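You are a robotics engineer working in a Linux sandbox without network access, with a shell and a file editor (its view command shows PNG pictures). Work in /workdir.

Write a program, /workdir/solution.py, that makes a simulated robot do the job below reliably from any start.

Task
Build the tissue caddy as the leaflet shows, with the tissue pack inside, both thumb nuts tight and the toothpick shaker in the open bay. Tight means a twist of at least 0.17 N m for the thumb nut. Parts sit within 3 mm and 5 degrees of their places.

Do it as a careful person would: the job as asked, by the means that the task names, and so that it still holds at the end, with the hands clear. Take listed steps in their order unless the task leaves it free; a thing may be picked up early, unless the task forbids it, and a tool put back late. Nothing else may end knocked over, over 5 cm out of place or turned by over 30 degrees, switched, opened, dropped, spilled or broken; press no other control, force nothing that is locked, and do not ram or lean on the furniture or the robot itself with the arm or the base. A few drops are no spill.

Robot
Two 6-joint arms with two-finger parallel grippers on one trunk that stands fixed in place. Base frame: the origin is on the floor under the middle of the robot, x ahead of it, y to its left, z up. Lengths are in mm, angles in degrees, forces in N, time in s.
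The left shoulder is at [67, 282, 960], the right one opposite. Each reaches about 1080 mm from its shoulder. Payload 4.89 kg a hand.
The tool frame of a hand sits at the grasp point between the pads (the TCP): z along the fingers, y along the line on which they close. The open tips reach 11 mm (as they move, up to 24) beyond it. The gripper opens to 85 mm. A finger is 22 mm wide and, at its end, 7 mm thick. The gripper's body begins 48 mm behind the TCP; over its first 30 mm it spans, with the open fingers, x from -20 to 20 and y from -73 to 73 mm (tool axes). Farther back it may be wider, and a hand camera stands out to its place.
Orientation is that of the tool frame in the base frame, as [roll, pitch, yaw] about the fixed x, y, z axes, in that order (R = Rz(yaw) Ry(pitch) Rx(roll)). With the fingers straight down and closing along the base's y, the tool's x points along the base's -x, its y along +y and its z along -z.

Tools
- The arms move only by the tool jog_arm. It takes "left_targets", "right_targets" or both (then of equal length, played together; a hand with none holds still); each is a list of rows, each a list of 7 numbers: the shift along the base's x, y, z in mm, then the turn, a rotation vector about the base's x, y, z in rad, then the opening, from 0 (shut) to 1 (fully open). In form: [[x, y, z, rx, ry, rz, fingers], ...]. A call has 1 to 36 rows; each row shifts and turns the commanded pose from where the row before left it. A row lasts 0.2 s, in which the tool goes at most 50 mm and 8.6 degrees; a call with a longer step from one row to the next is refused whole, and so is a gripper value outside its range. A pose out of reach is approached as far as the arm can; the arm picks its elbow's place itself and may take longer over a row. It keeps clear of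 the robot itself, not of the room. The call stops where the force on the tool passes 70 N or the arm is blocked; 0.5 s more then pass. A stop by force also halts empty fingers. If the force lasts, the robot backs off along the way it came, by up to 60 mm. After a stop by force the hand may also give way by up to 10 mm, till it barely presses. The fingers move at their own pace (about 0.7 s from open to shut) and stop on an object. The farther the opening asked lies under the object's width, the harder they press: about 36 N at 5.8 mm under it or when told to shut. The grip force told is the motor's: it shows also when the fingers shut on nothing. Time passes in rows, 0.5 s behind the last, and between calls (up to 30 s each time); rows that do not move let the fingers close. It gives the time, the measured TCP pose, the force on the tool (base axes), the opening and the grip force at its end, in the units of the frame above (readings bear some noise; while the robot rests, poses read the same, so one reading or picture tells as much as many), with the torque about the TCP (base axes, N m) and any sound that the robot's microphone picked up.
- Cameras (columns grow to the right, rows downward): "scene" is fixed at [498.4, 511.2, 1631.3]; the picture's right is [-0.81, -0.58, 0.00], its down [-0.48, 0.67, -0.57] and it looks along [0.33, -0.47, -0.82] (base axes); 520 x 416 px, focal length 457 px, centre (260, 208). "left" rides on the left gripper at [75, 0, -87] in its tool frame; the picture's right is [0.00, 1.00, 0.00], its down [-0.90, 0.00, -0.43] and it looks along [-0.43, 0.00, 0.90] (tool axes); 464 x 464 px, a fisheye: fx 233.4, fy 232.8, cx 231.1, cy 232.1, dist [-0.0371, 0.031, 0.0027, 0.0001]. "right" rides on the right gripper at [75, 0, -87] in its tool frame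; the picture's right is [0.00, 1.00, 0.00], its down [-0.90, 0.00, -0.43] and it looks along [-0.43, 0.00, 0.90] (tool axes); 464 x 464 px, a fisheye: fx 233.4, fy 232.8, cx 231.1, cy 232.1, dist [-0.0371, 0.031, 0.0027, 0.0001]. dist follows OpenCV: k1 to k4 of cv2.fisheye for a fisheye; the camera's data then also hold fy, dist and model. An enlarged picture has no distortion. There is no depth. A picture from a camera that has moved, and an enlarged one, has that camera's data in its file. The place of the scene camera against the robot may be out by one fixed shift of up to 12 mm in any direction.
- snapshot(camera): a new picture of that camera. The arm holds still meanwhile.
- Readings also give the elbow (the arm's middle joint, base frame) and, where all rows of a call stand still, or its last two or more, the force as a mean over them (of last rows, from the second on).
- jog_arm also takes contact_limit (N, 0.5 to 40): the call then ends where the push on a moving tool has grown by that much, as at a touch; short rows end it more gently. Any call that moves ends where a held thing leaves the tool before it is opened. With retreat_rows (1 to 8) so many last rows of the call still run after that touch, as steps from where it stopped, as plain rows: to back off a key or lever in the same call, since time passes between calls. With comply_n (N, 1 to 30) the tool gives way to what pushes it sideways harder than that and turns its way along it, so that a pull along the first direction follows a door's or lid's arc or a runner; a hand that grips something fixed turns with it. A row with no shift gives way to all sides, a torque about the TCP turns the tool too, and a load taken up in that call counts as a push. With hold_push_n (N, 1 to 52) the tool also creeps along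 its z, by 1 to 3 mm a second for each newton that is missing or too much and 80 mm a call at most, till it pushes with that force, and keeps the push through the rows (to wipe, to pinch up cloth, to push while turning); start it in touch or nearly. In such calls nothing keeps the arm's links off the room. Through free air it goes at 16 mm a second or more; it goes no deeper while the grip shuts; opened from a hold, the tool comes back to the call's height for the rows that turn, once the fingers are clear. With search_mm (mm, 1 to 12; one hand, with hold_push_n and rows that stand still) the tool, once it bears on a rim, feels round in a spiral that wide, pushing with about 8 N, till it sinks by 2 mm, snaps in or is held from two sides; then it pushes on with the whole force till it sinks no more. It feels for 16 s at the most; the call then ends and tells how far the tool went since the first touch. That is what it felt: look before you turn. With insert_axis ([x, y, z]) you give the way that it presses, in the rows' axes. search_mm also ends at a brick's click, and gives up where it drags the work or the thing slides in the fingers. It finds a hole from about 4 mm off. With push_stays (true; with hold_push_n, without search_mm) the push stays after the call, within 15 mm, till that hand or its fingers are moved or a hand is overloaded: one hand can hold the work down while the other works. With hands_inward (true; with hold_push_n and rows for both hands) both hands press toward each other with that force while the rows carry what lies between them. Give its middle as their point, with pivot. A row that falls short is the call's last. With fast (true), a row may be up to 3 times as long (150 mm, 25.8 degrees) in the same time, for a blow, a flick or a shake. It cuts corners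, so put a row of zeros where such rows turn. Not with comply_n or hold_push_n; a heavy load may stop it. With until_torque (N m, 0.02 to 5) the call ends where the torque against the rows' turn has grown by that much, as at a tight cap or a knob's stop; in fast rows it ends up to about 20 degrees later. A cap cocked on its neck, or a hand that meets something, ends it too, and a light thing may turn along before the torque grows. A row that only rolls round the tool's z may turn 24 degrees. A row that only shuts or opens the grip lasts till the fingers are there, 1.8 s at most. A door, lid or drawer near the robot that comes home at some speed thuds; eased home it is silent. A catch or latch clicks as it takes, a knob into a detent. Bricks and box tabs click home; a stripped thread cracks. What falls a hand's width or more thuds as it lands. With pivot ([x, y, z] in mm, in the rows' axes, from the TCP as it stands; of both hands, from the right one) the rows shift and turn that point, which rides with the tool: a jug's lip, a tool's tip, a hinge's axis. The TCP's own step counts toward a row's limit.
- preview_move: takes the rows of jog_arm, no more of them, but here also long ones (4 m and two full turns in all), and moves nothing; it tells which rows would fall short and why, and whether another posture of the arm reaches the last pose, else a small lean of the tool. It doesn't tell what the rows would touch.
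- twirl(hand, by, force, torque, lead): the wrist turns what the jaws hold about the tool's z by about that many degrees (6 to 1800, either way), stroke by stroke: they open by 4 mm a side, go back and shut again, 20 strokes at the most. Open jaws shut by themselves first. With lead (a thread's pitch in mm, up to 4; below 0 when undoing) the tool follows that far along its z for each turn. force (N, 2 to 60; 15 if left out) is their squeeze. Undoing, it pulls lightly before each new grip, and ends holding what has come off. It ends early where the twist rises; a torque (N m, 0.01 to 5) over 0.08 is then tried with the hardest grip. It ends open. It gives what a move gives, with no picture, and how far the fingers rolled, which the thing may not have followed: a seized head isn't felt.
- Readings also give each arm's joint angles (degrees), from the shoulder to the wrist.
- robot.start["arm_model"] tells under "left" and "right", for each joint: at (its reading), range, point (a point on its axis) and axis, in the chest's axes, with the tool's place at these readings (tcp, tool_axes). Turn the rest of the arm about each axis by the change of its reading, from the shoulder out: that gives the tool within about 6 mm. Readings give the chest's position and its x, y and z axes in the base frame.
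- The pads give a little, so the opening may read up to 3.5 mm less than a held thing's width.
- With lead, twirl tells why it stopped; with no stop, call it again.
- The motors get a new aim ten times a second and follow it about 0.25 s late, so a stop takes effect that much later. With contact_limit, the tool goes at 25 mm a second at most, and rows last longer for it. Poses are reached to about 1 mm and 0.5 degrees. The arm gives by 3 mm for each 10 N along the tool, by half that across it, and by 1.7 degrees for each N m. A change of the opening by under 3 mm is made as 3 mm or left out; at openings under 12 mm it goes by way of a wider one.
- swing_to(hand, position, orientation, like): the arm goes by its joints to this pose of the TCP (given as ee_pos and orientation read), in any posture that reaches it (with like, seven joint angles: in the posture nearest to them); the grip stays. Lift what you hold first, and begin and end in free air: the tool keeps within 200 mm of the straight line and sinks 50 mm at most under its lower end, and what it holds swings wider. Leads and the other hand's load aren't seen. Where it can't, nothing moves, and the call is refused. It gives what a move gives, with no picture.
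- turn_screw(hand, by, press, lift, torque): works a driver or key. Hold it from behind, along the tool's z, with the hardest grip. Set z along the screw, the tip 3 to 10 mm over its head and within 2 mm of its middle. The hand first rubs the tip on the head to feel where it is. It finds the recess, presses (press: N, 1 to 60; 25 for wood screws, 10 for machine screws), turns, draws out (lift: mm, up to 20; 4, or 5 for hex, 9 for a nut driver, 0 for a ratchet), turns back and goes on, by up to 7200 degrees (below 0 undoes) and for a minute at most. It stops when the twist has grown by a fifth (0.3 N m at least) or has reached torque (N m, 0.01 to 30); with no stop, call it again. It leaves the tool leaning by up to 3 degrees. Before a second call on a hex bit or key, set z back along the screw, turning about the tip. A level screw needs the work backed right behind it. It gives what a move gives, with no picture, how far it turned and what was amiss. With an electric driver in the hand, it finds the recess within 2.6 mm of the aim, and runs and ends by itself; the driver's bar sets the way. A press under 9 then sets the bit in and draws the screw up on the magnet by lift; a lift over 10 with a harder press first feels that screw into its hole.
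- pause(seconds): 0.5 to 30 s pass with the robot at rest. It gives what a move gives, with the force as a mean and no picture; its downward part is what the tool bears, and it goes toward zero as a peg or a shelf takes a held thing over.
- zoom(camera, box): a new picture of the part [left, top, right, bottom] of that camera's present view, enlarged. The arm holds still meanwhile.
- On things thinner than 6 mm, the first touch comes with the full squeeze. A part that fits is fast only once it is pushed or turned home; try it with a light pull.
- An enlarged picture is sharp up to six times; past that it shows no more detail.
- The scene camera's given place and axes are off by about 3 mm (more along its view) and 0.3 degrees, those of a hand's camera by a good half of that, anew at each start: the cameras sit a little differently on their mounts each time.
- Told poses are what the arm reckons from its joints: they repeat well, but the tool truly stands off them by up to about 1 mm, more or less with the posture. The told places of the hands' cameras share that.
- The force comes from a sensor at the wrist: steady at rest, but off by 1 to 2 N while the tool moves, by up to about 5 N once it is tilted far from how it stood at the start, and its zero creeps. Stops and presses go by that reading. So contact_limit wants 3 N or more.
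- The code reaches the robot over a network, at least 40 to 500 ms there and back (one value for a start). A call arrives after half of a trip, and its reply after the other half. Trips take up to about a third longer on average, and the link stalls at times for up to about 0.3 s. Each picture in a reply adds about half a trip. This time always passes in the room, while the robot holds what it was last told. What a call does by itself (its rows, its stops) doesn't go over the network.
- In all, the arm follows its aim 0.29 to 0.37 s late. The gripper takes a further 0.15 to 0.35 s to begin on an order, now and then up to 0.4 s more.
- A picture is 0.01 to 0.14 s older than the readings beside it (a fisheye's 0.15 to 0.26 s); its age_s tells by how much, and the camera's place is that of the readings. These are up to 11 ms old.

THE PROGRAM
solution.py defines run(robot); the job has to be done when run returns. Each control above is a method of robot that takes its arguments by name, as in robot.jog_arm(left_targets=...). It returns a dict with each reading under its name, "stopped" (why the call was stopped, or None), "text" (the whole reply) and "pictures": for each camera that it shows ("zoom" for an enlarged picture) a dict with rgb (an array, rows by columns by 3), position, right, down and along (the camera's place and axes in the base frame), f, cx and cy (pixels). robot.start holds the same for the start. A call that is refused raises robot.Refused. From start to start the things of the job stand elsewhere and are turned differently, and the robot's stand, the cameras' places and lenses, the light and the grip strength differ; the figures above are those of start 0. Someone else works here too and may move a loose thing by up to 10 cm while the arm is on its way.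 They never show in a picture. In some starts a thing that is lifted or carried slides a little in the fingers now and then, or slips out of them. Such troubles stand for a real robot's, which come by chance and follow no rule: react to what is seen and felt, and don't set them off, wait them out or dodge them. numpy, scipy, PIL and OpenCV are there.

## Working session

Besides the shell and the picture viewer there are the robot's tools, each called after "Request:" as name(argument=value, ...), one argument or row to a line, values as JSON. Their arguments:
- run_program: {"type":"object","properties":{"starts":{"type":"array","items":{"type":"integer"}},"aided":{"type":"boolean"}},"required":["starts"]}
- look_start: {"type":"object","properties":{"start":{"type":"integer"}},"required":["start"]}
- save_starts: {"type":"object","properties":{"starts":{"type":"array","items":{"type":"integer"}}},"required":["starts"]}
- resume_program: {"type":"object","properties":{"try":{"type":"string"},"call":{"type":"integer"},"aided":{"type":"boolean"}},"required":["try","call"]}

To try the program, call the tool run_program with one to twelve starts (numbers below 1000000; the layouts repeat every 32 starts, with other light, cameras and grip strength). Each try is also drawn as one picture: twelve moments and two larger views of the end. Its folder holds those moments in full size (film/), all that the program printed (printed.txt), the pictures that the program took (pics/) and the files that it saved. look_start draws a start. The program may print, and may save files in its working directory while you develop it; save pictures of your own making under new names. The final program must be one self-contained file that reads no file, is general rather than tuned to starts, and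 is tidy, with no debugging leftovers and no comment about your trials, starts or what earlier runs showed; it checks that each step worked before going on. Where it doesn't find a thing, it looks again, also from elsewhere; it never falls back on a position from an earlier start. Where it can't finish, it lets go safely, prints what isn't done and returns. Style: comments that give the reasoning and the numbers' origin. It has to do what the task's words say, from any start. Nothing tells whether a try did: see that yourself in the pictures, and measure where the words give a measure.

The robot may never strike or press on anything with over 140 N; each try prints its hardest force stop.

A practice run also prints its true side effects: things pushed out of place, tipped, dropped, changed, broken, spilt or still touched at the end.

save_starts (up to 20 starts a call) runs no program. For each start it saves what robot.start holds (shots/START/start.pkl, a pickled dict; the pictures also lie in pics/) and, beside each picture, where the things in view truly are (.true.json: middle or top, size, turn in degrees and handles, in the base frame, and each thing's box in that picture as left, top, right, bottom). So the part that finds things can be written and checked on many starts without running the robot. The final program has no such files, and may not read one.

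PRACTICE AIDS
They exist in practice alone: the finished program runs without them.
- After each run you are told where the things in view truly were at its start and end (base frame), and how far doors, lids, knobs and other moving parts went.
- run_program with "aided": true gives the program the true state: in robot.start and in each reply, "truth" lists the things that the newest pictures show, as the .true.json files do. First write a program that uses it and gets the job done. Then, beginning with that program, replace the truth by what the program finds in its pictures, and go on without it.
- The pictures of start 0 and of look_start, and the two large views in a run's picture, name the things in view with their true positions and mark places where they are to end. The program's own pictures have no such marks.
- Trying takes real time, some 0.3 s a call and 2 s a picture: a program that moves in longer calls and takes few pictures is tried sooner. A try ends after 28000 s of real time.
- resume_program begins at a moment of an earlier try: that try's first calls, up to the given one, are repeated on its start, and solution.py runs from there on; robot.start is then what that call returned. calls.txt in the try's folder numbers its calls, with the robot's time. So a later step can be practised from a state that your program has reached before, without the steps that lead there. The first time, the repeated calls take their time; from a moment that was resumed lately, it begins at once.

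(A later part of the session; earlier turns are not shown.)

```bash
cd /workdir; cat src/f_handling.py
```

```text
# --------------------------------------------------------------------------------------------
# Picking things up, setting them down and sliding the frame
# --------------------------------------------------------------------------------------------

LEANS = (0, -10, 10, -20, 20, -30, 30, -38, 38)
DROP = 3.0


@dataclasses.dataclass(eq=False)
class Grasp:
    pose: np.ndarray  # the tool's, on the thing
    width: float  # between the pads
    opening: float  # of the jaws that come for it
    cost: float


def usual_grasps(thing, leans=LEANS):
    """Grasps from over a thing's top, leaned about the closing line with the pads no lower for it.

    Best are an upright hand and a deep grip."""
    return [Grasp(hand_pose(np.add(point, Z * 11 * abs(math.sin(math.radians(lean)))), yaw) @ turn(Y * lean)
                  @ shift(z=-tip_reach(thing.width)), thing.width, thing.opening, abs(lean) + point[2] / 2)
            for point, yaw in thing.grips for lean in leans]


def pinches(thing, ups, closing, leans):
    """Grasps across a fallen thing that keep the pads' corners off the table, with either of ups up."""
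    width, grasps = np.ptp(thing.shape.span(closing)), []
    for lean in leans * int(width < 75):
        approach = -carry(turn(closing * lean), ups[0])
        # The tips go a little past the middle, or as far as leaves 10 mm before the gripper's body.
        depth = min(8, thing.shape.span(approach)[0] - thing.shape.middle @ approach + tip_reach(width) + 38)
        tips = thing.shape.middle + depth * approach + Z * 2 * (thing.shape is NUT)
        # So that even a nut is held well enough, it may drop the last 3 mm into its new rest.
        for up, gap in zip(ups, (1.6, 1.6 - DROP)):
            corner = tips @ up - 11 * np.linalg.norm(np.cross(approach, up))
            tips = tips + up * max(0, thing.shape.span(up)[0] + gap - corner)
        for across in (closing, -closing):
            pose = shift(*(tips - tip_reach(width) * approach))
            pose[:3, :3] = np.column_stack([np.cross(across, approach), across, approach])
            grasps.append(Grasp(pose, width, min(width + 16, 85), abs(lean)))
    return grasps


def level_directions(thing):
    """The directions that are level in a fallen thing's rest, and square to its sides."""
    if thing.round:
        return [heading(yaw) for yaw in range(0, 360, 30)] if thing.up[2] == -1 else [unit(np.cross(thing.up, Z))]
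    return [axis for axis in (X, Y, Z) if not axis @ thing.up]


def carrying_grasps(thing):
    """Grasps to move a thing just as it lies."""
    if thing.fallen:
        grasps = [grasp for closing in level_directions(thing) for grasp in pinches(thing, [thing.up], closing, LEANS)]
    else:
        grasps = usual_grasps(thing)
    # With the pads a little to one side, the hand also gets at a nut that lies against something.
    return grasps + [Grasp(grasp.pose @ shift(x=side), grasp.width, grasp.opening, grasp.cost + 40)
                     for grasp in grasps for side in (-5, 5) if thing.shape is NUT]


def next_ups(thing):
    """The ways up that lead a fallen thing toward upright, each by a quarter turn at the most."""
    if thing.up[2] > -0.9 and np.ptp(thing.shape.span(unit(np.cross(thing.up, Z)))) < 75:
        return [Z]
    return level_directions(thing) if thing.round else [X, -X]


def passing_grasps(panel):
    """Grasps by the edges of a flat panel that leave the middle of its top edge to the other hand."""
    return [dataclasses.replace(grasp, pose=shift(*aside) @ grasp.pose)
            for closing, aside in ((X, Z * -17), (Z, X * 52), (Z, X * -52)) if aside[0] < panel.shape.span(X)[1] > -aside[0]
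            for grasp in pinches(panel, [panel.up], closing, (0,)) if grasp.pose[:3, 0] @ aside > 0]


def squared(thing, arm):
    """A gripped thing's pose once the pads have turned its sides flat against them."""
    closing, pivot = arm.pose[:3, 1], carry(arm.pose, Z * 14)
    side = closing @ thing.pose[:3, :3] * [1, 1, 0] if thing.round else arm.grasp.pose[:3, 1]
    side = thing.pose[:3, :3] @ side
    return shift(*pivot) @ turn(unit(np.cross(side, closing)) * angle_between(side, closing)) @ shift(*-pivot) @ thing.pose


def laid_at(thing, spot):
    """Poses for a thing on a spot: turned much as it is now, or any way if it has fallen."""
    yaws = range(0, 360, 30) if thing.fallen and thing.up[2] > -1 else (0, -30, 30)
    return [laid(thing.shape, turn(Z * yaw) @ thing.pose, thing.up, spot) for yaw in yaws]


def footprint(points):
    """Points round the outline of a thing's shadow on the table, 12 mm apart at the most."""
    ring = cv2.approxPolyDP(cv2.convexHull(np.float32(points[:, :2])), 1.0, True)[:, 0]
    return np.concatenate([np.linspace(a, b, math.ceil(np.linalg.norm(b - a) / 12), endpoint=False)
                           for a, b in zip(ring, np.roll(ring, 1, 0))])


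def cheapest_ways(tolls, home):
    """The cost from one cell of a grid to each other, and a function that gives the cells on the way."""
    cells, links = np.arange(tolls.size).reshape(tolls.shape), []
    for step in np.ndindex(3, 3, 3):
        here = cells[1:-1, 1:-1, 1:-1].ravel()
        there = np.roll(cells, np.subtract(step, 1), (0, 1, 2))[1:-1, 1:-1, 1:-1].ravel()
        free = np.isfinite(tolls.flat[there]) & (here != there)
        links.append((tolls.flat[there[free]] * math.dist(step, (1, 1, 1)), here[free], there[free]))
    prices, heres, theres = map(np.concatenate, zip(*links))
    costs, before = dijkstra(csr_matrix((prices, (heres, theres)), (tolls.size,) * 2), indices=home,
                             return_predecessors=True)

    def way_to(cell):
        return [cell] if cell == home else way_to(before[cell]) + [cell]

    return costs.reshape(tolls.shape), way_to


class Handler(Bench):

    def room_for_hand(self, pose, opening, *skipped):
        """The hand's gap to the things; below 0 also where it comes within 1.5 mm of the table."""
        hand = gripper(opening)
        if over_table(hand, pose) < 1.5 or over_table(hand, pose @ shift(z=-15)) < 10:
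            return -1.0
        return clearance(hand, pose, self.solids(*skipped))

    def choose_grasp(self, thing, grasps, goals, release=None, ignored=None, start=None, arms=None):
        """The best (arm, grasp, goal) that works where the thing is and at one of its goals, or None.

        A goal is a list of the poses that the thing passes through."""
        start, options = thing.pose if start is None else start, []
        for arm in arms or self.arms:
            for grasp in grasps:
                here = start @ grasp.pose
                if not (arm.reaches(here, 12) and arm.reaches(shift(z=70) @ here)):
                    continue
                for goal in goals:
                    poses = [pose @ grasp.pose for pose in goal]
                    if arm.reaches(poses[-1]) and all(arm.reaches(shift(z=70) @ pose) for pose in poses):
                        rolls = [arm.posture(pose)[1] for pose in [here] + poses]
                        if np.abs(np.diff(rolls[1:])).max(initial=0) < 90:
                            # An easy wrist and the nearer arm are better.
                            cost = grasp.cost + np.abs(rolls).max() / 15 - arm.side * here[1, 3] / 25
                            options.append((cost, arm, grasp, goal))
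        best, least = None, np.inf
        for cost, arm, grasp, goal in sorted(options, key=lambda option: option[0]):
            if cost >= least:
                break
            stages = [(start, grasp.opening), (goal[-1], release or grasp.opening)]
            stages += [(pose, grasp.width) for pose in goal[:-1:2]]
            room, contents = 30, self.carried(thing)
            if thing is self.frame:
                own = [(thing.shape, np.eye(4))] + [(part.shape, part.local) for part in contents]
                room = 4 + clearance(gripper(grasp.opening), grasp.pose, own)
            for pose, opening in stages:
                if room > 1:
                    room = min(room, self.room_for_hand(pose @ grasp.pose, opening, thing, ignored, *contents))
            cost += 3 * max(0, 10 - room)
            if room > 1 and cost < least:
                best, least = (arm, grasp, goal), cost
        return best

    def grip(self, thing, choose):
        """Closes a hand on a thing where choose() says; gives (arm, goal), or None without a grasp."""
        for attempt in range(4):
            choice = choose()
            if not choice:
                return None
            arm, grasp, goal = choice
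            self.doubted.add(thing)
            self.park(self.other(arm))
            before, arm.grasp, arm.opening = thing.pose, grasp, grasp.opening
            self.travel(arm, before @ grasp.pose @ shift(z=-100))
            if not self.look_at(thing, arm) and self.hidden_share(thing, arm.pose) < 0.6:
                self.doubted.add(thing.carrier)
                raise Trouble(f"the {thing.name} isn't where it was")
            if distance(before, thing.pose) > 10 or angle_between(before[:3, 0], thing.pose[:3, 0]) > 6:
                continue
            pose = thing.pose @ grasp.pose
            arm.expect(arm.move(pose @ shift(z=-45), rest=1))
            if not arm.move(pose, speed=5, contact_limit=5):
                arm.set_opening(grasp.width - 7)  # which gives the full squeeze
                # The jaws have centred it, and somebody may have moved it as they came.
                face = NUT_FACE if thing in self.nuts else None
                if arm.holds() and (thing.fallen or self.look_at(thing, arm, face, ON_LEVEL) or attempt > 1):
                    if distance(thing.pose @ grasp.pose, arm.pose) < 6:
                        thing.origin, thing.seat = thing.pose, None
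                        thing.put_at(thing.pose if thing is self.frame else squared(thing, arm), arm)
                        return arm, goal
            arm.set_opening(grasp.opening)
            arm.move(arm.pose @ shift(z=-100))
        raise Trouble(f"the {thing.name} can't be gripped")

    def lift(self, arm):
        """Slowly and straight up, so that the thing takes nothing along."""
        arm.expect(arm.move(shift(z=24) @ arm.pose, speed=8))

    def release(self, arm, thing, opening, carrier=None):
        thing.put_at(thing.pose, carrier)
        arm.set_opening(opening)
        arm.expect(arm.move(shift(z=30) @ arm.pose, speed=15))

    def lower(self, arm, depth, limit=4, pace=3):
        """Goes straight down till something is touched; gives how far the tool went."""
        height, count = arm.pose[2, 3], math.ceil(depth / pace)
        arm.jog([np.r_[0, 0, -depth / count, 0, 0, 0]] * count, contact_limit=limit)
        if self.carried(arm) and not arm.holds():
            raise Trouble(f"the {arm.name} hand lost what it held")
        return height - arm.pose[2, 3]

    def free_spots(self, thing, keep_clear=()):
        """Places on the table where a thing has room around it and both hands can't miss it."""
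        others = np.concatenate([carry(pose, shape.skin)[:, :2] for shape, pose in self.solids(thing) + list(keep_clear)])
        radius, spots = np.linalg.norm((thing.points() - thing.middle)[:, :2], axis=1).max(), []
        for spot in table_grid((self.edge + radius + 25, 860), (-480, 481), TABLE, 20).reshape(-1, 3):
            room = np.linalg.norm(others - spot[:2], axis=1).min() - radius
            inside = any(shape.gap(pose, spot + Z * 14) < 0 for shape, pose in self.solids(thing) + list(keep_clear))
            if room > 25 and not inside and max(arm.posture(hand_pose(spot + Z * 100))[0] for arm in self.arms) > 40:
                spots.append((np.linalg.norm(spot[:2] - thing.pose[:2, 3]) + 8 * max(0, 60 - room), spot))
        return [spot for _, spot in sorted(spots, key=lambda pair: pair[0])]

    def set_down(self, arm, thing, goal):
        """Lowers a held thing that is near its goal onto the table, and sees where it has come to rest."""
        arm.expect(arm.move(shift(z=26) @ goal @ inv(thing.local), speed=20))  # it may have slid by 15 mm
        self.lower(arm, 29)
        self.release(arm, thing, arm.grasp.opening)
        thing.put_at(goal)
        arm.expect(arm.move(arm.drawn_in(arm.pose @ shift(z=-60))))
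        self.find_again(thing)

    def carry_to(self, arm, thing, goal):
        """Takes a held thing to its goal: straight where the way is free, else over the other things."""
        self.park(self.other(arm))
        end = shift(z=26) @ goal @ inv(thing.local)
        if not all(clearance(thing.shape, pose @ thing.local, self.solids(thing)) > 12
                   and self.room_for_hand(pose, arm.width, thing) > 12 for pose in arm.between(arm.pose, end, 15, 8)):
            self.travel(arm, end)
        self.set_down(arm, thing, goal)

    def put_away(self, arm, thing):
        """Frees a hand: what it holds goes to the nearest free place that it can get to."""
        for spot in self.free_spots(thing):
            for goal in laid_at(thing, spot):
                pose = shift(z=DROP) @ goal @ inv(thing.local)
                if (arm.reaches(pose) and arm.reaches(shift(z=70) @ pose)
                        and self.room_for_hand(pose, arm.grasp.opening, thing) > 5):
                    return self.carry_to(arm, thing, goal)
        raise Trouble(f"there is no place to put the {thing.name} down")

    def set_aside(self, thing, keep_clear=(), suits=lambda pose: True):
        """Moves a thing to a free, handy place on the table."""
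        def choose():
            grasps = [grasp for grasp in carrying_grasps(thing)
                      if self.room_for_hand(thing.pose @ grasp.pose, grasp.opening, thing) > 1
                      and any(arm.reaches(thing.pose @ grasp.pose, 12) for arm in self.arms)]
            choices = (self.choose_grasp(thing, grasps, [[goal] for goal in laid_at(thing, spot) if suits(goal)])
                       for spot in self.free_spots(thing, keep_clear)[::3])
            return next(filter(None, choices), None)

        held = self.grip(thing, choose)
        if not held:
            raise Trouble(f"there is no way to move the {thing.name}")
        arm, (goal,) = held
        self.lift(arm)
        self.carry_to(arm, thing, goal)

    def choose_tipping(self, thing, start):
        """An (arm, grasp, goal) that tips a fallen thing over on the spot, one rest nearer to upright.

        The hand takes it leaning one way and lets go leaning the other way. It can lean by 53
        degrees with its camera on top, and by 37 with the camera underneath."""
        for up in next_ups(thing) * int(over_table(thing.shape, start) < 1):
            angle, closing = angle_between(thing.up, up), unit(np.cross(thing.up, up))
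            grasps = pinches(thing, [thing.up, up], closing, (0.41 * angle, 0.59 * angle))
            goal = shift(z=DROP) @ laid(thing.shape, start, up, carry(start, thing.shape.middle))
            if choice := self.choose_grasp(thing, grasps, [[goal]], start=start):
                return choice
        return None

    def stand_up(self, thing):
        """Tips a fallen thing till it is upright, first moving it if it has no room for that."""
        for _ in range(6):
            if not thing.fallen:
                return
            if held := self.grip(thing, lambda: self.choose_tipping(thing, thing.pose)):
                arm, (goal,) = held
                self.lift(arm)
                self.set_down(arm, thing, shift(z=-DROP) @ goal)
            else:
                self.set_aside(thing, suits=lambda pose: self.choose_tipping(thing, pose))
        raise Trouble(f"the {thing.name} can't be set upright")

    def plan_passing(self, panel, goals):
        """Ways to hand a flat panel over: (giver, its grasp, the panel's pose, the taker's choice).

        The hands meet over a free place, each leaning by 45 degrees toward the other."""
        plans, spots = [], sorted(self.free_spots(panel), key=lambda spot: abs(spot[1]))[:40:4]
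        for giver in self.arms:
            top, face = unit(Z - Y * giver.side), unit(Z + Y * giver.side) * panel.up[1]
            turned = np.eye(4)
            turned[:3, :3] = np.column_stack([np.cross(face, top), face, top])
            for pinch in passing_grasps(panel):
                hand = [(gripper(pinch.opening), pinch.pose)]
                grasps = [grasp for grasp in usual_grasps(panel) if clearance(gripper(30), grasp.pose, hand) > 5]
                for meeting in (shift(*spot + Z * 200) @ turned for spot in spots):
                    if giver.reaches(meeting @ pinch.pose, 30) and (choice := self.choose_grasp(
                            panel, grasps, goals, panel.release, start=meeting, arms=[self.other(giver)])):
                        plans.append((giver, pinch, meeting, choice))
                        break
        return plans

    def hand_over(self, panel, goals):
        """Gets a flat panel into a grasp that suits one of its goals; gives (arm, goal) like grip.

        One hand can take it by its edges only, which is too weak a hold to turn it upright."""
        def choose(start):
            choices = (self.choose_grasp(panel, [pinch], [[meeting]], start=start, arms=[giver])
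                       for giver, pinch, meeting, _ in plans)
            return next(filter(None, choices), None)

        for _ in range(3):
            plans = self.plan_passing(panel, goals)
            if held := self.grip(panel, lambda: choose(panel.pose)):
                break
            self.set_aside(panel, suits=choose)
        else:
            raise Trouble(f"the {panel.name} can't be handed over")
        giver, (meeting,) = held
        taker, taker.grasp, goal = next(plan[3] for plan in plans if plan[2] is meeting)
        self.lift(giver)
        self.travel(giver, meeting @ inv(panel.local))
        pose, taker.opening = panel.pose @ taker.grasp.pose, 30
        self.travel(taker, pose @ shift(z=-70))
        if not taker.move(pose, speed=5, contact_limit=5):
            taker.set_opening(0)
            if taker.holds():
                panel.put_at(taker.pose @ inv(taker.grasp.pose), taker)
        holder, empty = panel.carrier, self.other(panel.carrier)
        empty.set_opening(empty.grasp.opening)
        empty.expect(empty.move(empty.pose @ shift(z=-90), speed=15))
        self.park(empty)
        self.travel(holder, hand_pose(holder.pose[:3, 3], yaw_and_lean(holder.pose)[0]))
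        if holder is giver:
            raise Trouble(f"the {panel.name} wasn't taken over")
        return taker, goal

    def awkwardness(self, places, spare=16):
        """How far a hand must lean to work on a frame at these (x, y, yaw); inf beyond 20 degrees.

        The arm on the rack's side must reach the panels' seats, and the other one the rest."""
        first, worst = self.nearer_arm(self.rack.middle), 0
        seats = [(first, seat, True) for seats in PANEL_SEATS.values() for seat in seats]
        seats += [(self.other(first), seat, True) for seat in (PACK_SEAT, SHAKER_SEAT)]
        seats += [(self.other(first), shift(*at), False) for at in STUDS]
        turns = np.exp(1j * np.radians(places[..., 2]))
        for arm, seat, may_lean in seats:
            out = places[..., 0] + 1j * places[..., 1] + turns * complex(*seat[:2, 3]) - complex(*arm.base[:2])
            lack = np.abs(out) + spare - arm.upright_reach(TABLE + 170)  # a hand hovers that high
            gain = arm.hand * np.abs((out / np.abs(out) / turns / complex(*seat[:2, 0])).real) * may_lean
            worst = np.maximum(worst, np.degrees(lack / (gain + 1e-6)))
        return np.where(worst <= 20, worst, np.inf)

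    def plan_slide(self):
        """The easiest way for the frame to a place where it can be worked on.

        Gives its poses on the way and the loose things that stand in that way."""
        start, loose = self.frame.pose, [self.pack, self.shaker, *self.nuts]
        steps = np.stack(np.meshgrid(np.arange(-40, 6), np.arange(-22, 23), np.arange(-12, 13), indexing="ij"), -1)
        places = steps * (10, 10, 8) + level_place(start)
        home = np.flatnonzero(~steps.any(-1))[0]
        middles, turns = places[..., 0] + 1j * places[..., 1], np.exp(1j * np.radians(places[..., 2]))
        overhang = self.edge + 119 * np.abs(turns.real) + 54 * np.abs(turns.imag) - middles.real
        tolls, cramped, gaps = np.where(overhang > 20, np.inf, 1.0), 0, {}
        for thing in self.things():
            if self.frame not in (thing, thing.carrier) and thing.local is not None:
                gap = np.full(middles.shape, np.inf)
                for point in footprint(thing.points()):
                    local = (complex(*point) - middles) / turns
                    gap = np.minimum(gap, np.hypot(np.maximum(np.abs(local.real) - 119, 0),
                                                   np.maximum(np.abs(local.imag) - 54, 0)))
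                # 14 mm covers the errors of the survey and the frame's give in the jaws.
                gaps[thing] = gap - min(14, max(gap.flat[home] - 1, 0.1))
                tolls += np.where(gaps[thing] < 0, 2.5 if thing in loose else np.inf, np.maximum(0, 2 - gap / 15))
                cramped += np.where(gaps[thing] < 0, 3, np.maximum(0, 40 - gap) / 8)
        costs, way_to = cheapest_ways(tolls, home)
        costs += cramped + np.abs(steps[..., 2]) / 2 + 12 * np.sqrt(self.awkwardness(places))
        costs += np.where(overhang > -5, np.inf, np.maximum(0, overhang + 20) / 4)
        if np.isinf(costs.min()):
            raise Trouble("there is no way to bring the frame within reach")
        way = way_to(costs.argmin())
        poses = [place(x, y, TABLE, yaw) for x, y, yaw in places.reshape(-1, 3)[way]]
        return poses, [thing for thing in loose if thing in gaps and gaps[thing].flat[way].min() < 0]

    def bring_frame(self):
        """Slides the frame to where the hands reach all its seats from above.

        It is held by a post, or by a panel once those are in. Lifted so, it would swing down in
        the pads, so it stays on the table."""
        def choose():
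            poses, blocking = self.plan_slide()
            grasps = usual_grasps(self.frame) + [
                dataclasses.replace(grasp, pose=panel.local @ grasp.pose)
                for panel in self.panels if panel.carrier is self.frame for grasp in usual_grasps(panel)]
            for count in range(len(poses), 3 * (len(poses) > 3), -3):  # a part of the way is a gain, too
                if choice := not blocking and self.choose_grasp(self.frame, grasps, [poses[:count]]):
                    return choice
            return None

        enough = 0
        for _ in range(10):
            if self.awkwardness(level_place(self.frame.pose), 11) <= enough:  # a slide ends within 5 mm of its aim
                return
            poses, blocking = self.plan_slide()
            enough = self.awkwardness(level_place(poses[-1])) + 3
            if blocking:
                self.set_aside(blocking[0], [(FRAME, pose) for pose in poses])
            elif len(poses) < 2:
                return
            elif held := self.grip(self.frame, choose):
                arm, way = held
                arm.glide([pose @ inv(self.frame.local) for pose in way[1:]])
                self.release(arm, self.frame, arm.grasp.opening)
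                self.find_again(self.frame)
        raise Trouble("the frame can't be brought within reach")
```

```bash
cd /workdir; cat src/g_build.py src/z_run.py; cat dev/trace.py dev/sum.sh
```

```text
# --------------------------------------------------------------------------------------------
# The leaflet's steps
# --------------------------------------------------------------------------------------------

# Where a part that misses its way in is tried next: one clearance along the tool's x and y.
NEAR_MISSES = ((1.3, 0), (0, 0.8), (0, -0.8), (-1.3, 0))
NUT_RUN = 5.0  # a nut that the thread has just taken stands this high over the lid


def either_way(seat):
    return [seat, seat @ turn(Z * 180)]


def any_way(seat):
    return [seat @ turn(Z * yaw) for yaw in range(0, 360, 30)]


class Builder(Handler):

    def pick(self, thing, seats, leans=LEANS):
        """Lifts a thing in a grasp that suits one of the seats, unless a hand holds it already."""
        def goals():
            return [[self.frame.pose @ shift(z=thing.short_of) @ seat] for seat in seats]

        def choose(ignored=None, start=None):
            return self.choose_grasp(thing, usual_grasps(thing, leans), goals(), thing.release, ignored, start)

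        for _ in range(4):
            if thing.carrier in self.arms:
                return thing.carrier
            if thing in self.panels and thing.fallen:
                held = self.hand_over(thing, goals())
            else:
                self.stand_up(thing)
                held = self.grip(thing, choose)
            if held:
                arm, (goal,) = held
                thing.seat = min(seats, key=lambda seat: np.abs(self.frame.pose @ seat - goal)[:3, :3].sum())
                self.lift(arm)
                continue
            # The frame is too far off, something stands in the hand's way, or the thing needs a handier place.
            if not any(arm.reaches(shift(z=70) @ goal @ grasp.pose)
                       for arm in self.arms for (goal,) in goals() for grasp in usual_grasps(thing, leans)):
                self.bring_frame()
                continue
            for other in (*self.nuts, self.shaker, self.pack):
                if other is not thing and other.carrier is None and (choice := choose(other)):
                    _, grasp, (goal,) = choice
                    self.set_aside(other, [(gripper(thing.opening), pose @ grasp.pose) for pose in (thing.pose, goal)])
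                    break
            else:
                self.set_aside(thing, suits=lambda pose: choose(start=pose))
        raise Trouble(f"no grasp of the {thing.name} suits its place")

    def watch(self, arm, thing):
        """A pose from which the other hand's camera sees a held thing and the frame from the side."""
        watcher, target, options = self.other(arm), thing.pose[:3, 3], []
        for azimuth in watcher.side * np.arange(47.5, 174, 12.5):  # on its own side, away from the other arm
            for elevation in (32, 45, 56):
                pose = view_pose(target - Z * 15, azimuth, elevation, 320)
                if watcher.reaches(pose) and clearance(gripper(85), pose, [arm.solid()] + self.solids(), 50) > 40:
                    # The holder's camera looks along the thing, so this one should look across.
                    askew = abs(abs(wrap(2 * (azimuth - yaw_and_lean(arm.pose)[0]))) / 2 - 70)
                    cost = 100 * self.hidden_share(thing, pose, arm.solid()) + askew + elevation / 3
                    # A view that has led to a miss would lead to it again.
                    cost += 40 * sum(distance(pose, used) < 100 for used in thing.watched_from)
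                    options.append((cost + distance(watcher.pose, pose) / 30, pose))
        if not options:
            raise Trouble(f"the {thing.name} can't be watched")
        thing.watched_from += (min(options, key=lambda option: option[0])[1],)
        return thing.watched_from[-1]

    def measure(self, arm, thing):
        """Fits a held thing and the frame under it to a picture from each hand.

        Seen together in one picture, their relative pose is free of the arms' own errors."""
        near = carry(self.frame.pose, self.frame.shape.skin)
        near = np.r_[thing.points(), near[np.linalg.norm(near[:, :2] - thing.middle[:2], axis=1) < 125]]
        side = self.view(self.other(arm), self.watch(arm, thing), near)
        pictures, others = [self.photograph(arm, near), side], self.solids(thing, self.frame)
        self.park(self.other(arm))
        pads, slid = arm.pose @ shift(z=14), [shift(z=-slide) @ thing.pose for slide in (0, 6, 12)]
        part = best_fit(thing.shape, slid, thing.play, pictures, self.solids(thing), (14, 6, 3), pads)
        frame = Fit(self.frame.shape, self.frame.pose, (10, 10, 0.7, 0.1, 0.1, 5))
        fit_outlines([frame, part], pictures, others, (16, 8, 4, 2), shaky=[side], shake=(1.5, 1.5, 1.5, 0.1, 0.1, 0.1))
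        if frame.share < 0.5 or part.share < 0.4:
            raise Trouble(f"the {thing.name} can't be made out over the frame")
        self.frame.seen_at(frame.pose)
        thing.put_at(self.frame.pose @ inv(frame.pose) @ part.pose, arm)

    def over_seat(self, thing, height, offset=(0, 0)):
        """The hand's pose that holds a thing so high over its seat."""
        return self.frame.pose @ thing.seat @ shift(z=height) @ inv(thing.local) @ shift(*offset)

    def feel_in(self, arm, thing, height):
        """Lines a thing up at a height over its seat and lowers it; gives how far it stops short."""
        way, offset, lacks = height - thing.short_of, (0, 0), []
        for _ in range(len(NEAR_MISSES) + 1):
            arm.expect(arm.move(self.over_seat(thing, height, offset), speed=15, rest=2))
            arm.settle(self.over_seat(thing, height, offset), thing.limits, thing.local[:3, 3])
            # It meets the studs' tips after 8 mm and the posts' tops after 25. A touch there has to
            # be gentle, or it would swing in the pads.
            lack = way - self.lower(arm, 32, pace=1.2)
            if way - lack > 30.5:
                lack -= self.lower(arm, lack + (0 if thing.short_of else 7))
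            lacks.append(lack)
            if lack < 14 or 2 < abs(lack - lacks[0]) < 12:  # it is in, or has shifted in the pads
                break
            offset, thing.misses = NEAR_MISSES[thing.misses % len(NEAR_MISSES)], thing.misses + 1
        return lack

    def put_in(self, arm, thing):
        """Measures a held thing over its seat, lowers it and lets go once it is down."""
        height = STUD_TIP + 8 - thing.seat[2, 3]
        hover = self.over_seat(thing, height + 14)  # it may have slid by that much
        if thing is self.lid:  # right over the frame, it would hide the frame from the camera
            across = unit((thing.middle - arm.pose[:3, 3]) @ arm.pose[:3, 1] * hover[:3, 1])
            hover = shift(*(70 * across)) @ hover
        self.park(self.other(arm))
        self.travel(arm, arm.drawn_in(hover), rest=2)
        self.measure(arm, thing)
        if not arm.reaches(self.over_seat(thing, height), 1):
            self.put_away(arm, thing)
            raise Trouble(f"the seat of the {thing.name} is out of reach")
        if abs(self.feel_in(arm, thing, height)) > 5:
            raise Trouble(f"the {thing.name} doesn't go home")
        # Had somebody moved the frame meanwhile, the thing would now stand beside its seat.
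        before = self.frame.pose
        if thing is not self.lid and not (self.look_at(self.frame, arm, None, ON_LEVEL, (8, 4, 2))
                                          and distance(before, self.frame.pose) < 4):
            raise Trouble("the frame has moved")
        self.frame.put_at(before)
        self.release(arm, thing, thing.release, self.frame)
        thing.put_at(self.frame.pose @ thing.seat, self.frame)
        if thing.short_of:
            self.press_home(arm, thing)
        arm.expect(arm.move(arm.drawn_in(shift(z=70) @ arm.pose), rest=2))
        if not self.look_at(thing, arm, thing.top, ON_LEVEL, (8, 4, 2)):
            raise Trouble(f"the {thing.name} isn't seen in its place")

    def press_home(self, arm, panel):
        """Presses on a panel with the shut fingertips; where they come to rest tells its height."""
        arm.set_opening(0)
        above = over_table(gripper(0), arm.pose) - FLOOR - PANEL_HEIGHT
        above -= self.lower(arm, above + 7, limit=6)
        arm.expect(arm.move(shift(z=20) @ arm.pose, speed=15))
        arm.set_opening(panel.opening)
        if abs(above) > 4:
            raise Trouble(f"the {panel.name} isn't down")

    def sits(self, thing, seats):
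        """Whether a thing was last seen in one of its seats."""
        if thing.carrier in self.arms:
            return False
        for seat in seats:
            error = inv(self.frame.pose @ seat) @ thing.pose
            off = carry(error, thing.shape.middle) - thing.shape.middle
            turned = angle_between(error[:3, 2], Z) if thing.round else np.linalg.norm(steps_of(error)[3:])
            if np.linalg.norm(off[:2]) < thing.slack and abs(off[2]) < thing.slack and turned < 5:
                thing.put_at(self.frame.pose @ seat, self.frame)
                return True
        return False

    def fit(self, thing, seats):
        if not self.sits(thing, seats):
            self.put_in(self.pick(thing, seats), thing)
        if not self.sits(thing, seats):
            raise Trouble(f"the {thing.name} doesn't sit in its place")
        if thing is self.lid:  # from now on it is seen as a part of the frame
            self.frame.shape, self.lid.local, self.lid.carrier = CLOSED_FRAME, None, None

    def start_nut(self, arm, nut):
        """Sets a nut on its stud and turns it till the thread has taken it."""
        # A right-hand thread wants a clockwise turn, so the wrist begins near its other end.
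        hover = self.over_seat(nut, 28)
        yaw = yaw_and_lean(hover)[0] + arm.posture(hover)[1] + 140
        self.park(self.other(arm))
        self.travel(arm, hand_pose(hover[:3, 3], yaw), rest=2)
        seat = self.frame.pose @ nut.seat
        picture = self.photograph(arm, carry(seat, STUD.corners), 20)
        guesses = [shift(i, j) @ seat for i in (-4, 0, 4) for j in (-4, 0, 4)]
        stud = best_fit(STUD, guesses, (5, 5, 0.1, 0.01, 0.01, 0.01), [picture], [(NUT, nut.pose)], (14, 6, 2))
        if stud.share < 0.5 or stud.count < 12:
            raise Trouble("the stud can't be made out")
        self.frame.put_at(shift(*(stud.pose - seat)[:2, 3]) @ self.frame.pose)
        goal = hand_pose((stud.pose + arm.pose - nut.pose)[:3, 3] + Z * 20, yaw)
        arm.expect(arm.move(goal, rest=2))
        arm.settle(goal, nut.limits, nut.local[:3, 3])
        free, held = arm.force[2], nut.local
        self.lower(arm, 17, limit=3, pace=2)
        # From here on it must not be lifted unless it proves loose: the caddy would come along.
        nut.put_at(self.frame.pose @ shift(z=NUT_RUN) @ nut.seat, self.frame)
        arm.expect(arm.jog([np.radians([0, 0, 0, 0, 0, -8])] * 34, hold_push_n=3))
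        # On the thread, a short pull meets the weight of the caddy's corner, which is 4 N.
        arm.expect(arm.jog([np.r_[0, 0, 1.2, 0, 0, 0]] * 4 + [np.zeros(6)] * 4))
        if free - arm.force[2] < 1.8:
            nut.carrier, nut.local = arm, held
            raise Trouble("the thread doesn't take the thumb nut")
        arm.expect(arm.jog([np.r_[0, 0, -3.6, 0, 0, 0], np.zeros(6)]))
        self.release(arm, nut, nut.opening, self.frame)

    def tighten(self, nut):
        """Runs a nut down its thread, 1 mm a turn, and twists it well past the task's 0.17 N m."""
        seat = self.frame.pose @ nut.seat
        arm = min(self.arms, key=lambda arm: (arm.posture(hand_pose(nut.middle))[0] < 8, distance(arm.pose, seat)))
        self.park(self.other(arm))
        arm.opening, yaw = nut.opening, arm.posture(hand_pose(nut.middle))[2]
        self.travel(arm, hand_pose(nut.middle + Z * 45, yaw), rest=2)
        left = np.clip(nut.pose[2, 3] - seat[2, 3], 0, NUT_RUN)
        if not (self.look_at(nut, arm, None, ON_LEVEL) and self.near_seat(nut)):
            raise Trouble("the thumb nut isn't seen on its stud")
        axis = nut.pose[:2, 3]
        for _ in range(7):
            # The pads cover the nut's whole rim, and stay 3 mm clear of the lid as it comes down.
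            arm.set_opening(nut.release)
            arm.expect(arm.move(hand_pose((*axis, seat[2, 3] + max(left + 2.5, 3.5) + tip_reach(nut.width)), yaw),
                                speed=8, rest=1))
            reply = self.link.call("twirl", hand=arm.name, by=1500, lead=1.0, torque=0.23)
            arm.opening, why, yaw = arm.width, reply["stopped"] or "", yaw_and_lean(arm.pose)[0]
            left = max(0, left - reply["fingers rolled"] / 360)
            nut.put_at(shift(z=left) @ seat, self.frame)
            slipped_at = re.search(r"about ([\d.]+) N m", why)
            if "torque asked for" in why or slipped_at and float(slipped_at[1]) >= 0.18:
                return self.release(arm, nut, nut.release, self.frame)
            if "nothing" in why:
                raise Trouble("the thumb nut came off its stud")
        raise Trouble("the thumb nut doesn't get tight")

    def fit_nut(self, nut, stud):
        seats = any_way(shift(*stud, RIM + LID_THICKNESS))
        if nut.carrier in self.arms or not self.near_seat(nut):
            self.start_nut(self.pick(nut, seats, leans=(0,)), nut)
        self.tighten(nut)

    def get_clear(self, arm):
        """Lets go of all but a thing that is safely held, and raises the hand."""
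        for thing in self.carried(arm):
            if thing is self.frame or not arm.holds():
                thing.put_at(thing.pose)
        if not self.carried(arm) and arm.opening < arm.width - 1:
            arm.set_opening(arm.width + 9)
        if arm.pose[2, 3] < TABLE + 190:
            arm.expect(arm.move(arm.drawn_in(shift(z=TABLE + 190 - arm.pose[2, 3]) @ arm.pose), speed=12))

    def empty_hand(self, arm):
        for thing in self.carried(arm):
            self.put_away(arm, thing)

    def recover(self, start_afresh):
        """After a mishap: gets the hands clear, and looks for whatever may be out of place."""
        for arm in self.arms:
            self.get_clear(arm)
        for thing in self.things():
            if thing.local is not None and thing.carrier not in self.arms and thing in {self.frame, *self.doubted}:
                self.find_again(thing)
        for arm in self.arms:
            if start_afresh or any(thing.seat is None for thing in self.carried(arm)):
                self.empty_hand(arm)

    def persist(self, step, *arguments):
        """Does a step, and tries again after any mishap."""
        self.doubted.clear()
        for attempt in range(7):
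            try:
                if attempt:
                    self.recover(start_afresh=attempt % 3 == 0)
                return step(*arguments)
            except (Trouble, ValueError, cv2.error) as trouble:  # the last two come from pictures of nothing
                reason = trouble
        raise Trouble(reason)

    def steps(self):
        """The job as (what it gets done, function, arguments), in the leaflet's order."""
        yield "finding the parts", self.survey
        yield "finding the panels", self.read_rack
        yield "checking the cameras", self.calibrate
        yield "bringing the frame within reach", self.bring_frame
        yield "measuring the frame", self.calibrate  # again, in the postures that the work will take
        for kind in ("cross", "pack", "long", "short"):
            if kind == "pack":
                yield "the tissue pack", self.fit, self.pack, either_way(PACK_SEAT)
            for panel, seat in zip([p for p in self.panels if p.name.startswith(kind)], PANEL_SEATS.get(kind, ())):
                yield f"the {kind} panels", self.fit, panel, either_way(seat)
        yield "the lid", self.fit, self.lid, either_way(LID_SEAT)
        for nut, stud in zip(self.nuts, STUDS):
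            yield "the thumb nuts", self.fit_nut, nut, stud
        yield "the shaker", self.fit, self.shaker, any_way(SHAKER_SEAT)

    def finish(self):
        """Leaves the hands empty and clear, whether the job is done or not."""
        for arm in self.arms:
            for step in (self.get_clear, self.empty_hand, self.park):
                try:
                    step(arm)
                except Trouble as trouble:
                    print(f"Not done: clearing the {arm.name} hand, because {trouble}.")


def run(robot):
    builder = Builder(robot)
    for name, step, *arguments in builder.steps():
        try:
            builder.persist(step, *arguments)
        except Trouble as trouble:
            print(f"Not done: {name} and all that follows it in the leaflet, because {trouble}.")
            break
    builder.finish()
import pickle, time, traceback
np.set_printoptions(precision=2, suppress=True, linewidth=190)
_tf=[]
def print(*a,file=None):
    if not _tf: _tf.append(open('trace.txt','w'))
    _tf[0].write(' '.join(map(str,a))+'\n'); _tf[0].flush()
def _ti(self,t): Exception.__init__(self,t); print('trying again:',t)
Trouble.__init__=_ti
PICS=[]; LINK=[None]; TRUTH={}
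def sp(T): return "None" if T is None else f"({T[0,3]:.2f},{T[1,3]:.2f},{T[2,3]:.2f}) yaw {yaw_of(T):.2f} tilt {angle_between(T[:3,2],Z):.2f}"
def tnow(): return f"[{LINK[0].n} {LINK[0].state['t']:.0f}s]"
REPLIES=[]; REPLAY=[]
def dump(): pickle.dump(PICS,open('log.pkl','wb')); pickle.dump(REPLIES,open('replies.pkl','wb'))
def show(a,tag=''):
    L=a.link.state; h=a.name
    print(f"  {tnow()} {tag} {h}",L[h+'_ee_pos'],L[h+'_orientation'],'F',L[h+'_contact_force'],'T',L[h+'_torque'],'w',L[h+'_gripper_width'],L[h+'_gripper_force'])
def note(r): return ' | '.join(l for l in r['text'].split('\n') if l.strip() and not l.startswith(('left_','right_','chest','t:','left joints','right joints')))
_call=Link.call
def call(self,name,**k):
    LINK[0]=self; self.n=getattr(self,'n',0)+1
    if REPLAY:
        nm,r=REPLAY.pop(0)
        if nm!=name: raise RuntimeError(f'replay out of step at {self.n}: {name} for {nm}')
        self.state.update(r)
        if not REPLAY: print('---- live ----')
    else: r=_call(self,name,**k)
    REPLIES.append((name,r))
    if name=='zoom' and r.get('truth') and JOB[0]: compare(r['truth'])
    if name!='zoom':
        t=note(r)
        if r.get('stopped') or name!='jog_arm' or 'sound' in t.lower() or 'short' in t.lower(): print('   ',tnow(),name,'>>',t.replace('the force on the tool changed by as much as was asked; the commanded pose now lies on the row\'s line, as far along as the tool got','TOUCH')[:330])
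    return r
Link.call=call
NAMES={'caddy frame':'frame','slotted lid':'lid','toothpick shaker':'shaker','panel stand':'rack'}; SAID={}
def compare(truth):
    for t in truth:
        TRUTH[t['name'],tuple(t['centre'])]=t
        n=NAMES.get(t['name'],t['name']); c=np.array(t['centre']); mine=[x for x in JOB[0].things() if x.name==n and x.local is not None and n!='leaflet']
        if not mine: continue
        x=min(mine,key=lambda x:np.linalg.norm(carry(x.pose,x.shape.middle)-c)); d=c-carry(x.pose,x.shape.middle)
        if n in('rack','frame'): d[2]=0
        if x.carrier is JOB[0].frame and np.linalg.norm(d)<7: continue
        dy=(t['yaw']-yaw_of(x.pose)+45)%90-45 if len(x.yaws)>1 else 0
        if (np.linalg.norm(d)>5 or abs(dy)>3 or abs(t.get('tilt',0)-angle_between(x.pose[:3,2],Z))>4) and (n,*c) not in SAID:
            SAID[(n,*c)]=1; print('      !! truth',n,c,'yaw',t['yaw'],'tilt',t.get('tilt'),'off',d,f'{dy:.0f}')
_ph=Arm.photograph
def ph(self,*a,**k):
    p=_ph(self,*a,**k); p.id=len(PICS)
    PICS.append(dict(rgb=p.rgb,f=p.f,centre=p.centre,told=p.told,pose=p.pose,white=self.white,hand=self.pose,w=self.width,arm=self.name,call=self.link.n,truth=self.link.state.get('truth'),
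        things=[(t.name,t.pose) for t in JOB[0].things() if t.local is not None] if JOB[0] else []))
    return p
Arm.photograph=ph
key=lambda s:s.colour.replace(' ','')+f'{s.size:.0f}'+'c'*(len(s.pieces)>10)
JOB=[None]; QUIET=[0]
_fit=fit_outlines
def fit_outlines(fits,pictures,*a,**k):
    G=[f.pose for f in fits]; r=_fit(fits,pictures,*a,**k)
    if not QUIET[0]:
        for f,g in zip(fits,G): print(f"      fit {f.shape.colour}{f.shape.size:.0f} p{[p.id for p in pictures]} {f.share:.2f} n{f.count} d",steps_of(inv(f.axes)@f.pose@inv(f.local)),steps_of(r) if k.get('shaky') and f is fits[0] else '')
        for p in pictures: PICS[p.id]['fits']=[(key(f.shape),f.pose) for f in fits]; PICS[p.id]['pose2']=p.pose
    return r
_loc=locate
def locate(shape,rests,pictures,*a,**k):
    QUIET[0]=1; F=_loc(shape,rests,pictures,*a,**k); QUIET[0]=0
    print(f"      locate {shape.colour}{shape.size:.0f} p{[p.id for p in pictures]}",[f"{f.pose[0,3]:.0f},{f.pose[1,3]:.0f},{f.pose[2,3]:.0f},{yaw_of(f.pose):.0f} s{f.score:.2f} {f.share:.2f}" for f in F[:3]]); return F
def wrapm(cls,name,post=None):
    if not hasattr(cls,name): return
    f=getattr(cls,name)
    def g(self,*a,**k):
        d=' '.join(getattr(x,'name','') or (f'{x:.1f}' if isinstance(x,(int,float)) else '') for x in a)
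        if LINK[0] and not post: print(tnow(),name,d)
        r=f(self,*a,**k)
        if post: post(self,a,r,d)
        return r
    setattr(cls,name,g)
_best=best_fit
def best_fit(shape,guesses,loose,pictures,*a,**k):
    q=QUIET[0]; QUIET[0]=1; f=_best(shape,guesses,loose,pictures,*a,**k); QUIET[0]=q
    if not q:
        print(f"      best {shape.colour}{shape.size:.0f} p{[p.id for p in pictures]} {f.share:.2f} n{f.count} d",steps_of(inv(f.axes)@f.pose@inv(guesses[len(guesses)//2 if len(guesses)>5 else 0])@f.axes))
        for p in pictures: PICS[p.id]['fits']=[(key(shape),f.pose)]
    return f
_rec=Builder.recover
def rec(self,*a,**k):
    import sys
    return _rec(self,*a,**k)
_per=Builder.persist
def per(self,step,*a):
    def st(*a):
        try: return step(*a)
        except Trouble: raise
        except Exception: print('Error',traceback.format_exc()[-900:]); raise
    return _per(self,st,*a)
Builder.persist=per
wrapm(Builder,'calibrate',lambda s,a,r,d:print('   mount',steps_of(s.arms[0].mount),steps_of(s.arms[1].mount),sp(s.frame.pose)))
wrapm(Builder,'put_in',lambda s,a,r,d:print('   MISFIT',a[1].name,steps_of(shift(*-a[1].shape.middle)@inv(s.frame.pose@a[1].seat)@a[1].pose@shift(*a[1].shape.middle))[[0,1,5]]))
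_ex=Arm.jog
def jog(self,rows,**k):
    r=_ex(self,rows,**k)
    if len(rows)==8 and rows[0][2]==1.2: show(self,'PULL')
    return r
Arm.jog=jog
wrapm(Builder,'find_again',lambda s,a,r,d:print('   found',sp(a[0].pose)))
for n in 'survey read_rack calibrate find_again set_aside put_away bring_frame fit fit_nut recover tighten press_home stand_up hand_over'.split(): wrapm(Builder,n)
wrapm(Handler,'lower',lambda s,a,r,d:show(a[0],f'lower {d} -> {r:.1f}'))
wrapm(Arm,'set_opening',lambda s,a,r,d:show(s,f'opening {d}'))
wrapm(Arm,'settle',lambda s,a,r,d:print('  ',tnow(),'settled',steps_of(shift(*-a[2])@inv(a[0])@s.pose@shift(*a[2]))))
wrapm(Builder,'measure',lambda s,a,r,d:a[1].carrier is a[0] and print('   in hand',steps_of(a[1].local@DOWN if a[1].local[0,0]<0 else a[1].local@turn(X*180)),'frame',sp(s.frame.pose)))
wrapm(Arm,'glide',lambda s,a,r,d:show(s,'glide'))
wrapm(Handler,'choose_grasp',lambda s,a,r,d:r and not QUIET[0] and print('   grasp',d,r[0].name,(a[0].pose@r[1].pose)[:3,3],yaw_and_lean(a[0].pose@r[1].pose),'goal',sp(r[2][-1])))
_init=Bench.__init__
def init(self,robot): _init(self,robot); JOB[0]=self; LINK[0]=self.link; self.link.n=0
Bench.__init__=init
_run=run
def run(robot):
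    t0=time.process_time()
    if robot.start['t']>0:
        import glob
        old=pickle.load(open(glob.glob('/workdir/runs/'+open('/workdir/tmp/resume.txt').read().strip()+'*/replies.pkl')[0],'rb'))
        n=min(range(len(old)),key=lambda k:abs(old[k][1]['t']-robot.start['t']))
        REPLAY.extend(old[1:n+1])
        class R:
            start=old[0][1]
            def __getattr__(s,name,robot=robot): return getattr(robot,name)
        robot=R()
    REPLIES.append(('start',robot.start))
    try: _run(robot)
    except Exception: print(traceback.format_exc()[-700:])
    print('END',tnow(),len(PICS),'pictures, cpu',round(time.process_time()-t0)); dump()
def quiet(cls,name,post):
    f=getattr(cls,name)
    def g(self,*a,**k):
        q=QUIET[0]; QUIET[0]=1
        try: r=f(self,*a,**k)
        finally: QUIET[0]=q
        if not q: post(self,a,r)
        return r
    setattr(cls,name,g)
quiet(Builder,'examine',lambda s,a,r:print('   examined',r,sp(a[0].pose),'p',len(PICS)-3))
quiet(Builder,'choose_tipping',lambda s,a,r:r and a[1] is a[0].local and print('   tipping',r[0].name,yaw_and_lean(a[0].pose@r[1].pose),'to',sp(r[2][-1])))
# injected slips: DROPS maps a thing's name to the travel calls' (count, share of rows)
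DROPS={}
_tr=Bench.travel
def travel(self,arm,goal,rest=1):
    load=self.carried(arm); plan=load and DROPS.get(load[0].name)
    if plan and np.linalg.norm((goal-arm.pose)[:2,3])>60:
        share=plan.pop(0)
        if share is not None:
            oj=arm.jog
            def cut(rows,**k):
                del arm.jog
                n=max(1,int(len(rows)*share)); keep=arm.opening; op=min(85,arm.width+16)
                R=[[*map(float,r),(keep if i<max(0,n-2) else op)/85 if keep>0 or i>=max(0,n-2) else 0.0] for i,r in enumerate(rows[:n+2][:36])]
                arm.link.call('jog_arm',**{arm.name+'_targets':R}); arm.link.call('pause',seconds=1); arm.set_opening(keep)
                print('INJECTED drop of',load[0].name,f'{share:.2f}',arm.pose[:3,3]); return 'the held thing left the tool'
            arm.jog=cut
    return _tr(self,arm,goal,rest)
Bench.travel=travel
#!/bin/sh
# sum.sh batch
for d in /workdir/runs/$1_start*; do echo "== $(basename $d) $(grep END $d/trace.txt)"; grep "trying again\|Not done\|Error\|!! truth\|heard\|left the tool" $d/trace.txt | cut -c1-${2:-150} | head -${3:-14}; done
```

```bash
cd /workdir; ls runs | tail -30; ls runs/031_start134; ls dev
```

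```text
028_start99
029_start104
029_start105
029_start106
029_start107
029_start108
029_start109
029_start110
029_start111
029_start76
029_start77
029_start78
029_start79
030_start100
030_start101
030_start109
030_start110
030_start98
031_start128
031_start129
031_start130
031_start131
031_start132
031_start133
031_start134
031_start135
031_start136
031_start137
031_start138
031_start141
calls.txt
film
film.png
log.pkl
pics
printed.txt
replies.pkl
solution.py
trace.txt
dbg.py
e1.py
e2.py
e3.py
e4.py
e5.py
ed.py
geo1.py
lab.py
meas.py
miss.py
nd.py
off.py
pics.py
plan.py
rep.py
resid.py
slips.py
sum.sh
surv.py
t1.py
trace.py
v.py
xlib.py
z_drift.py
z_drop.py
z_flat.py
z_mix.py
z_scan.py
z_tip.py
```

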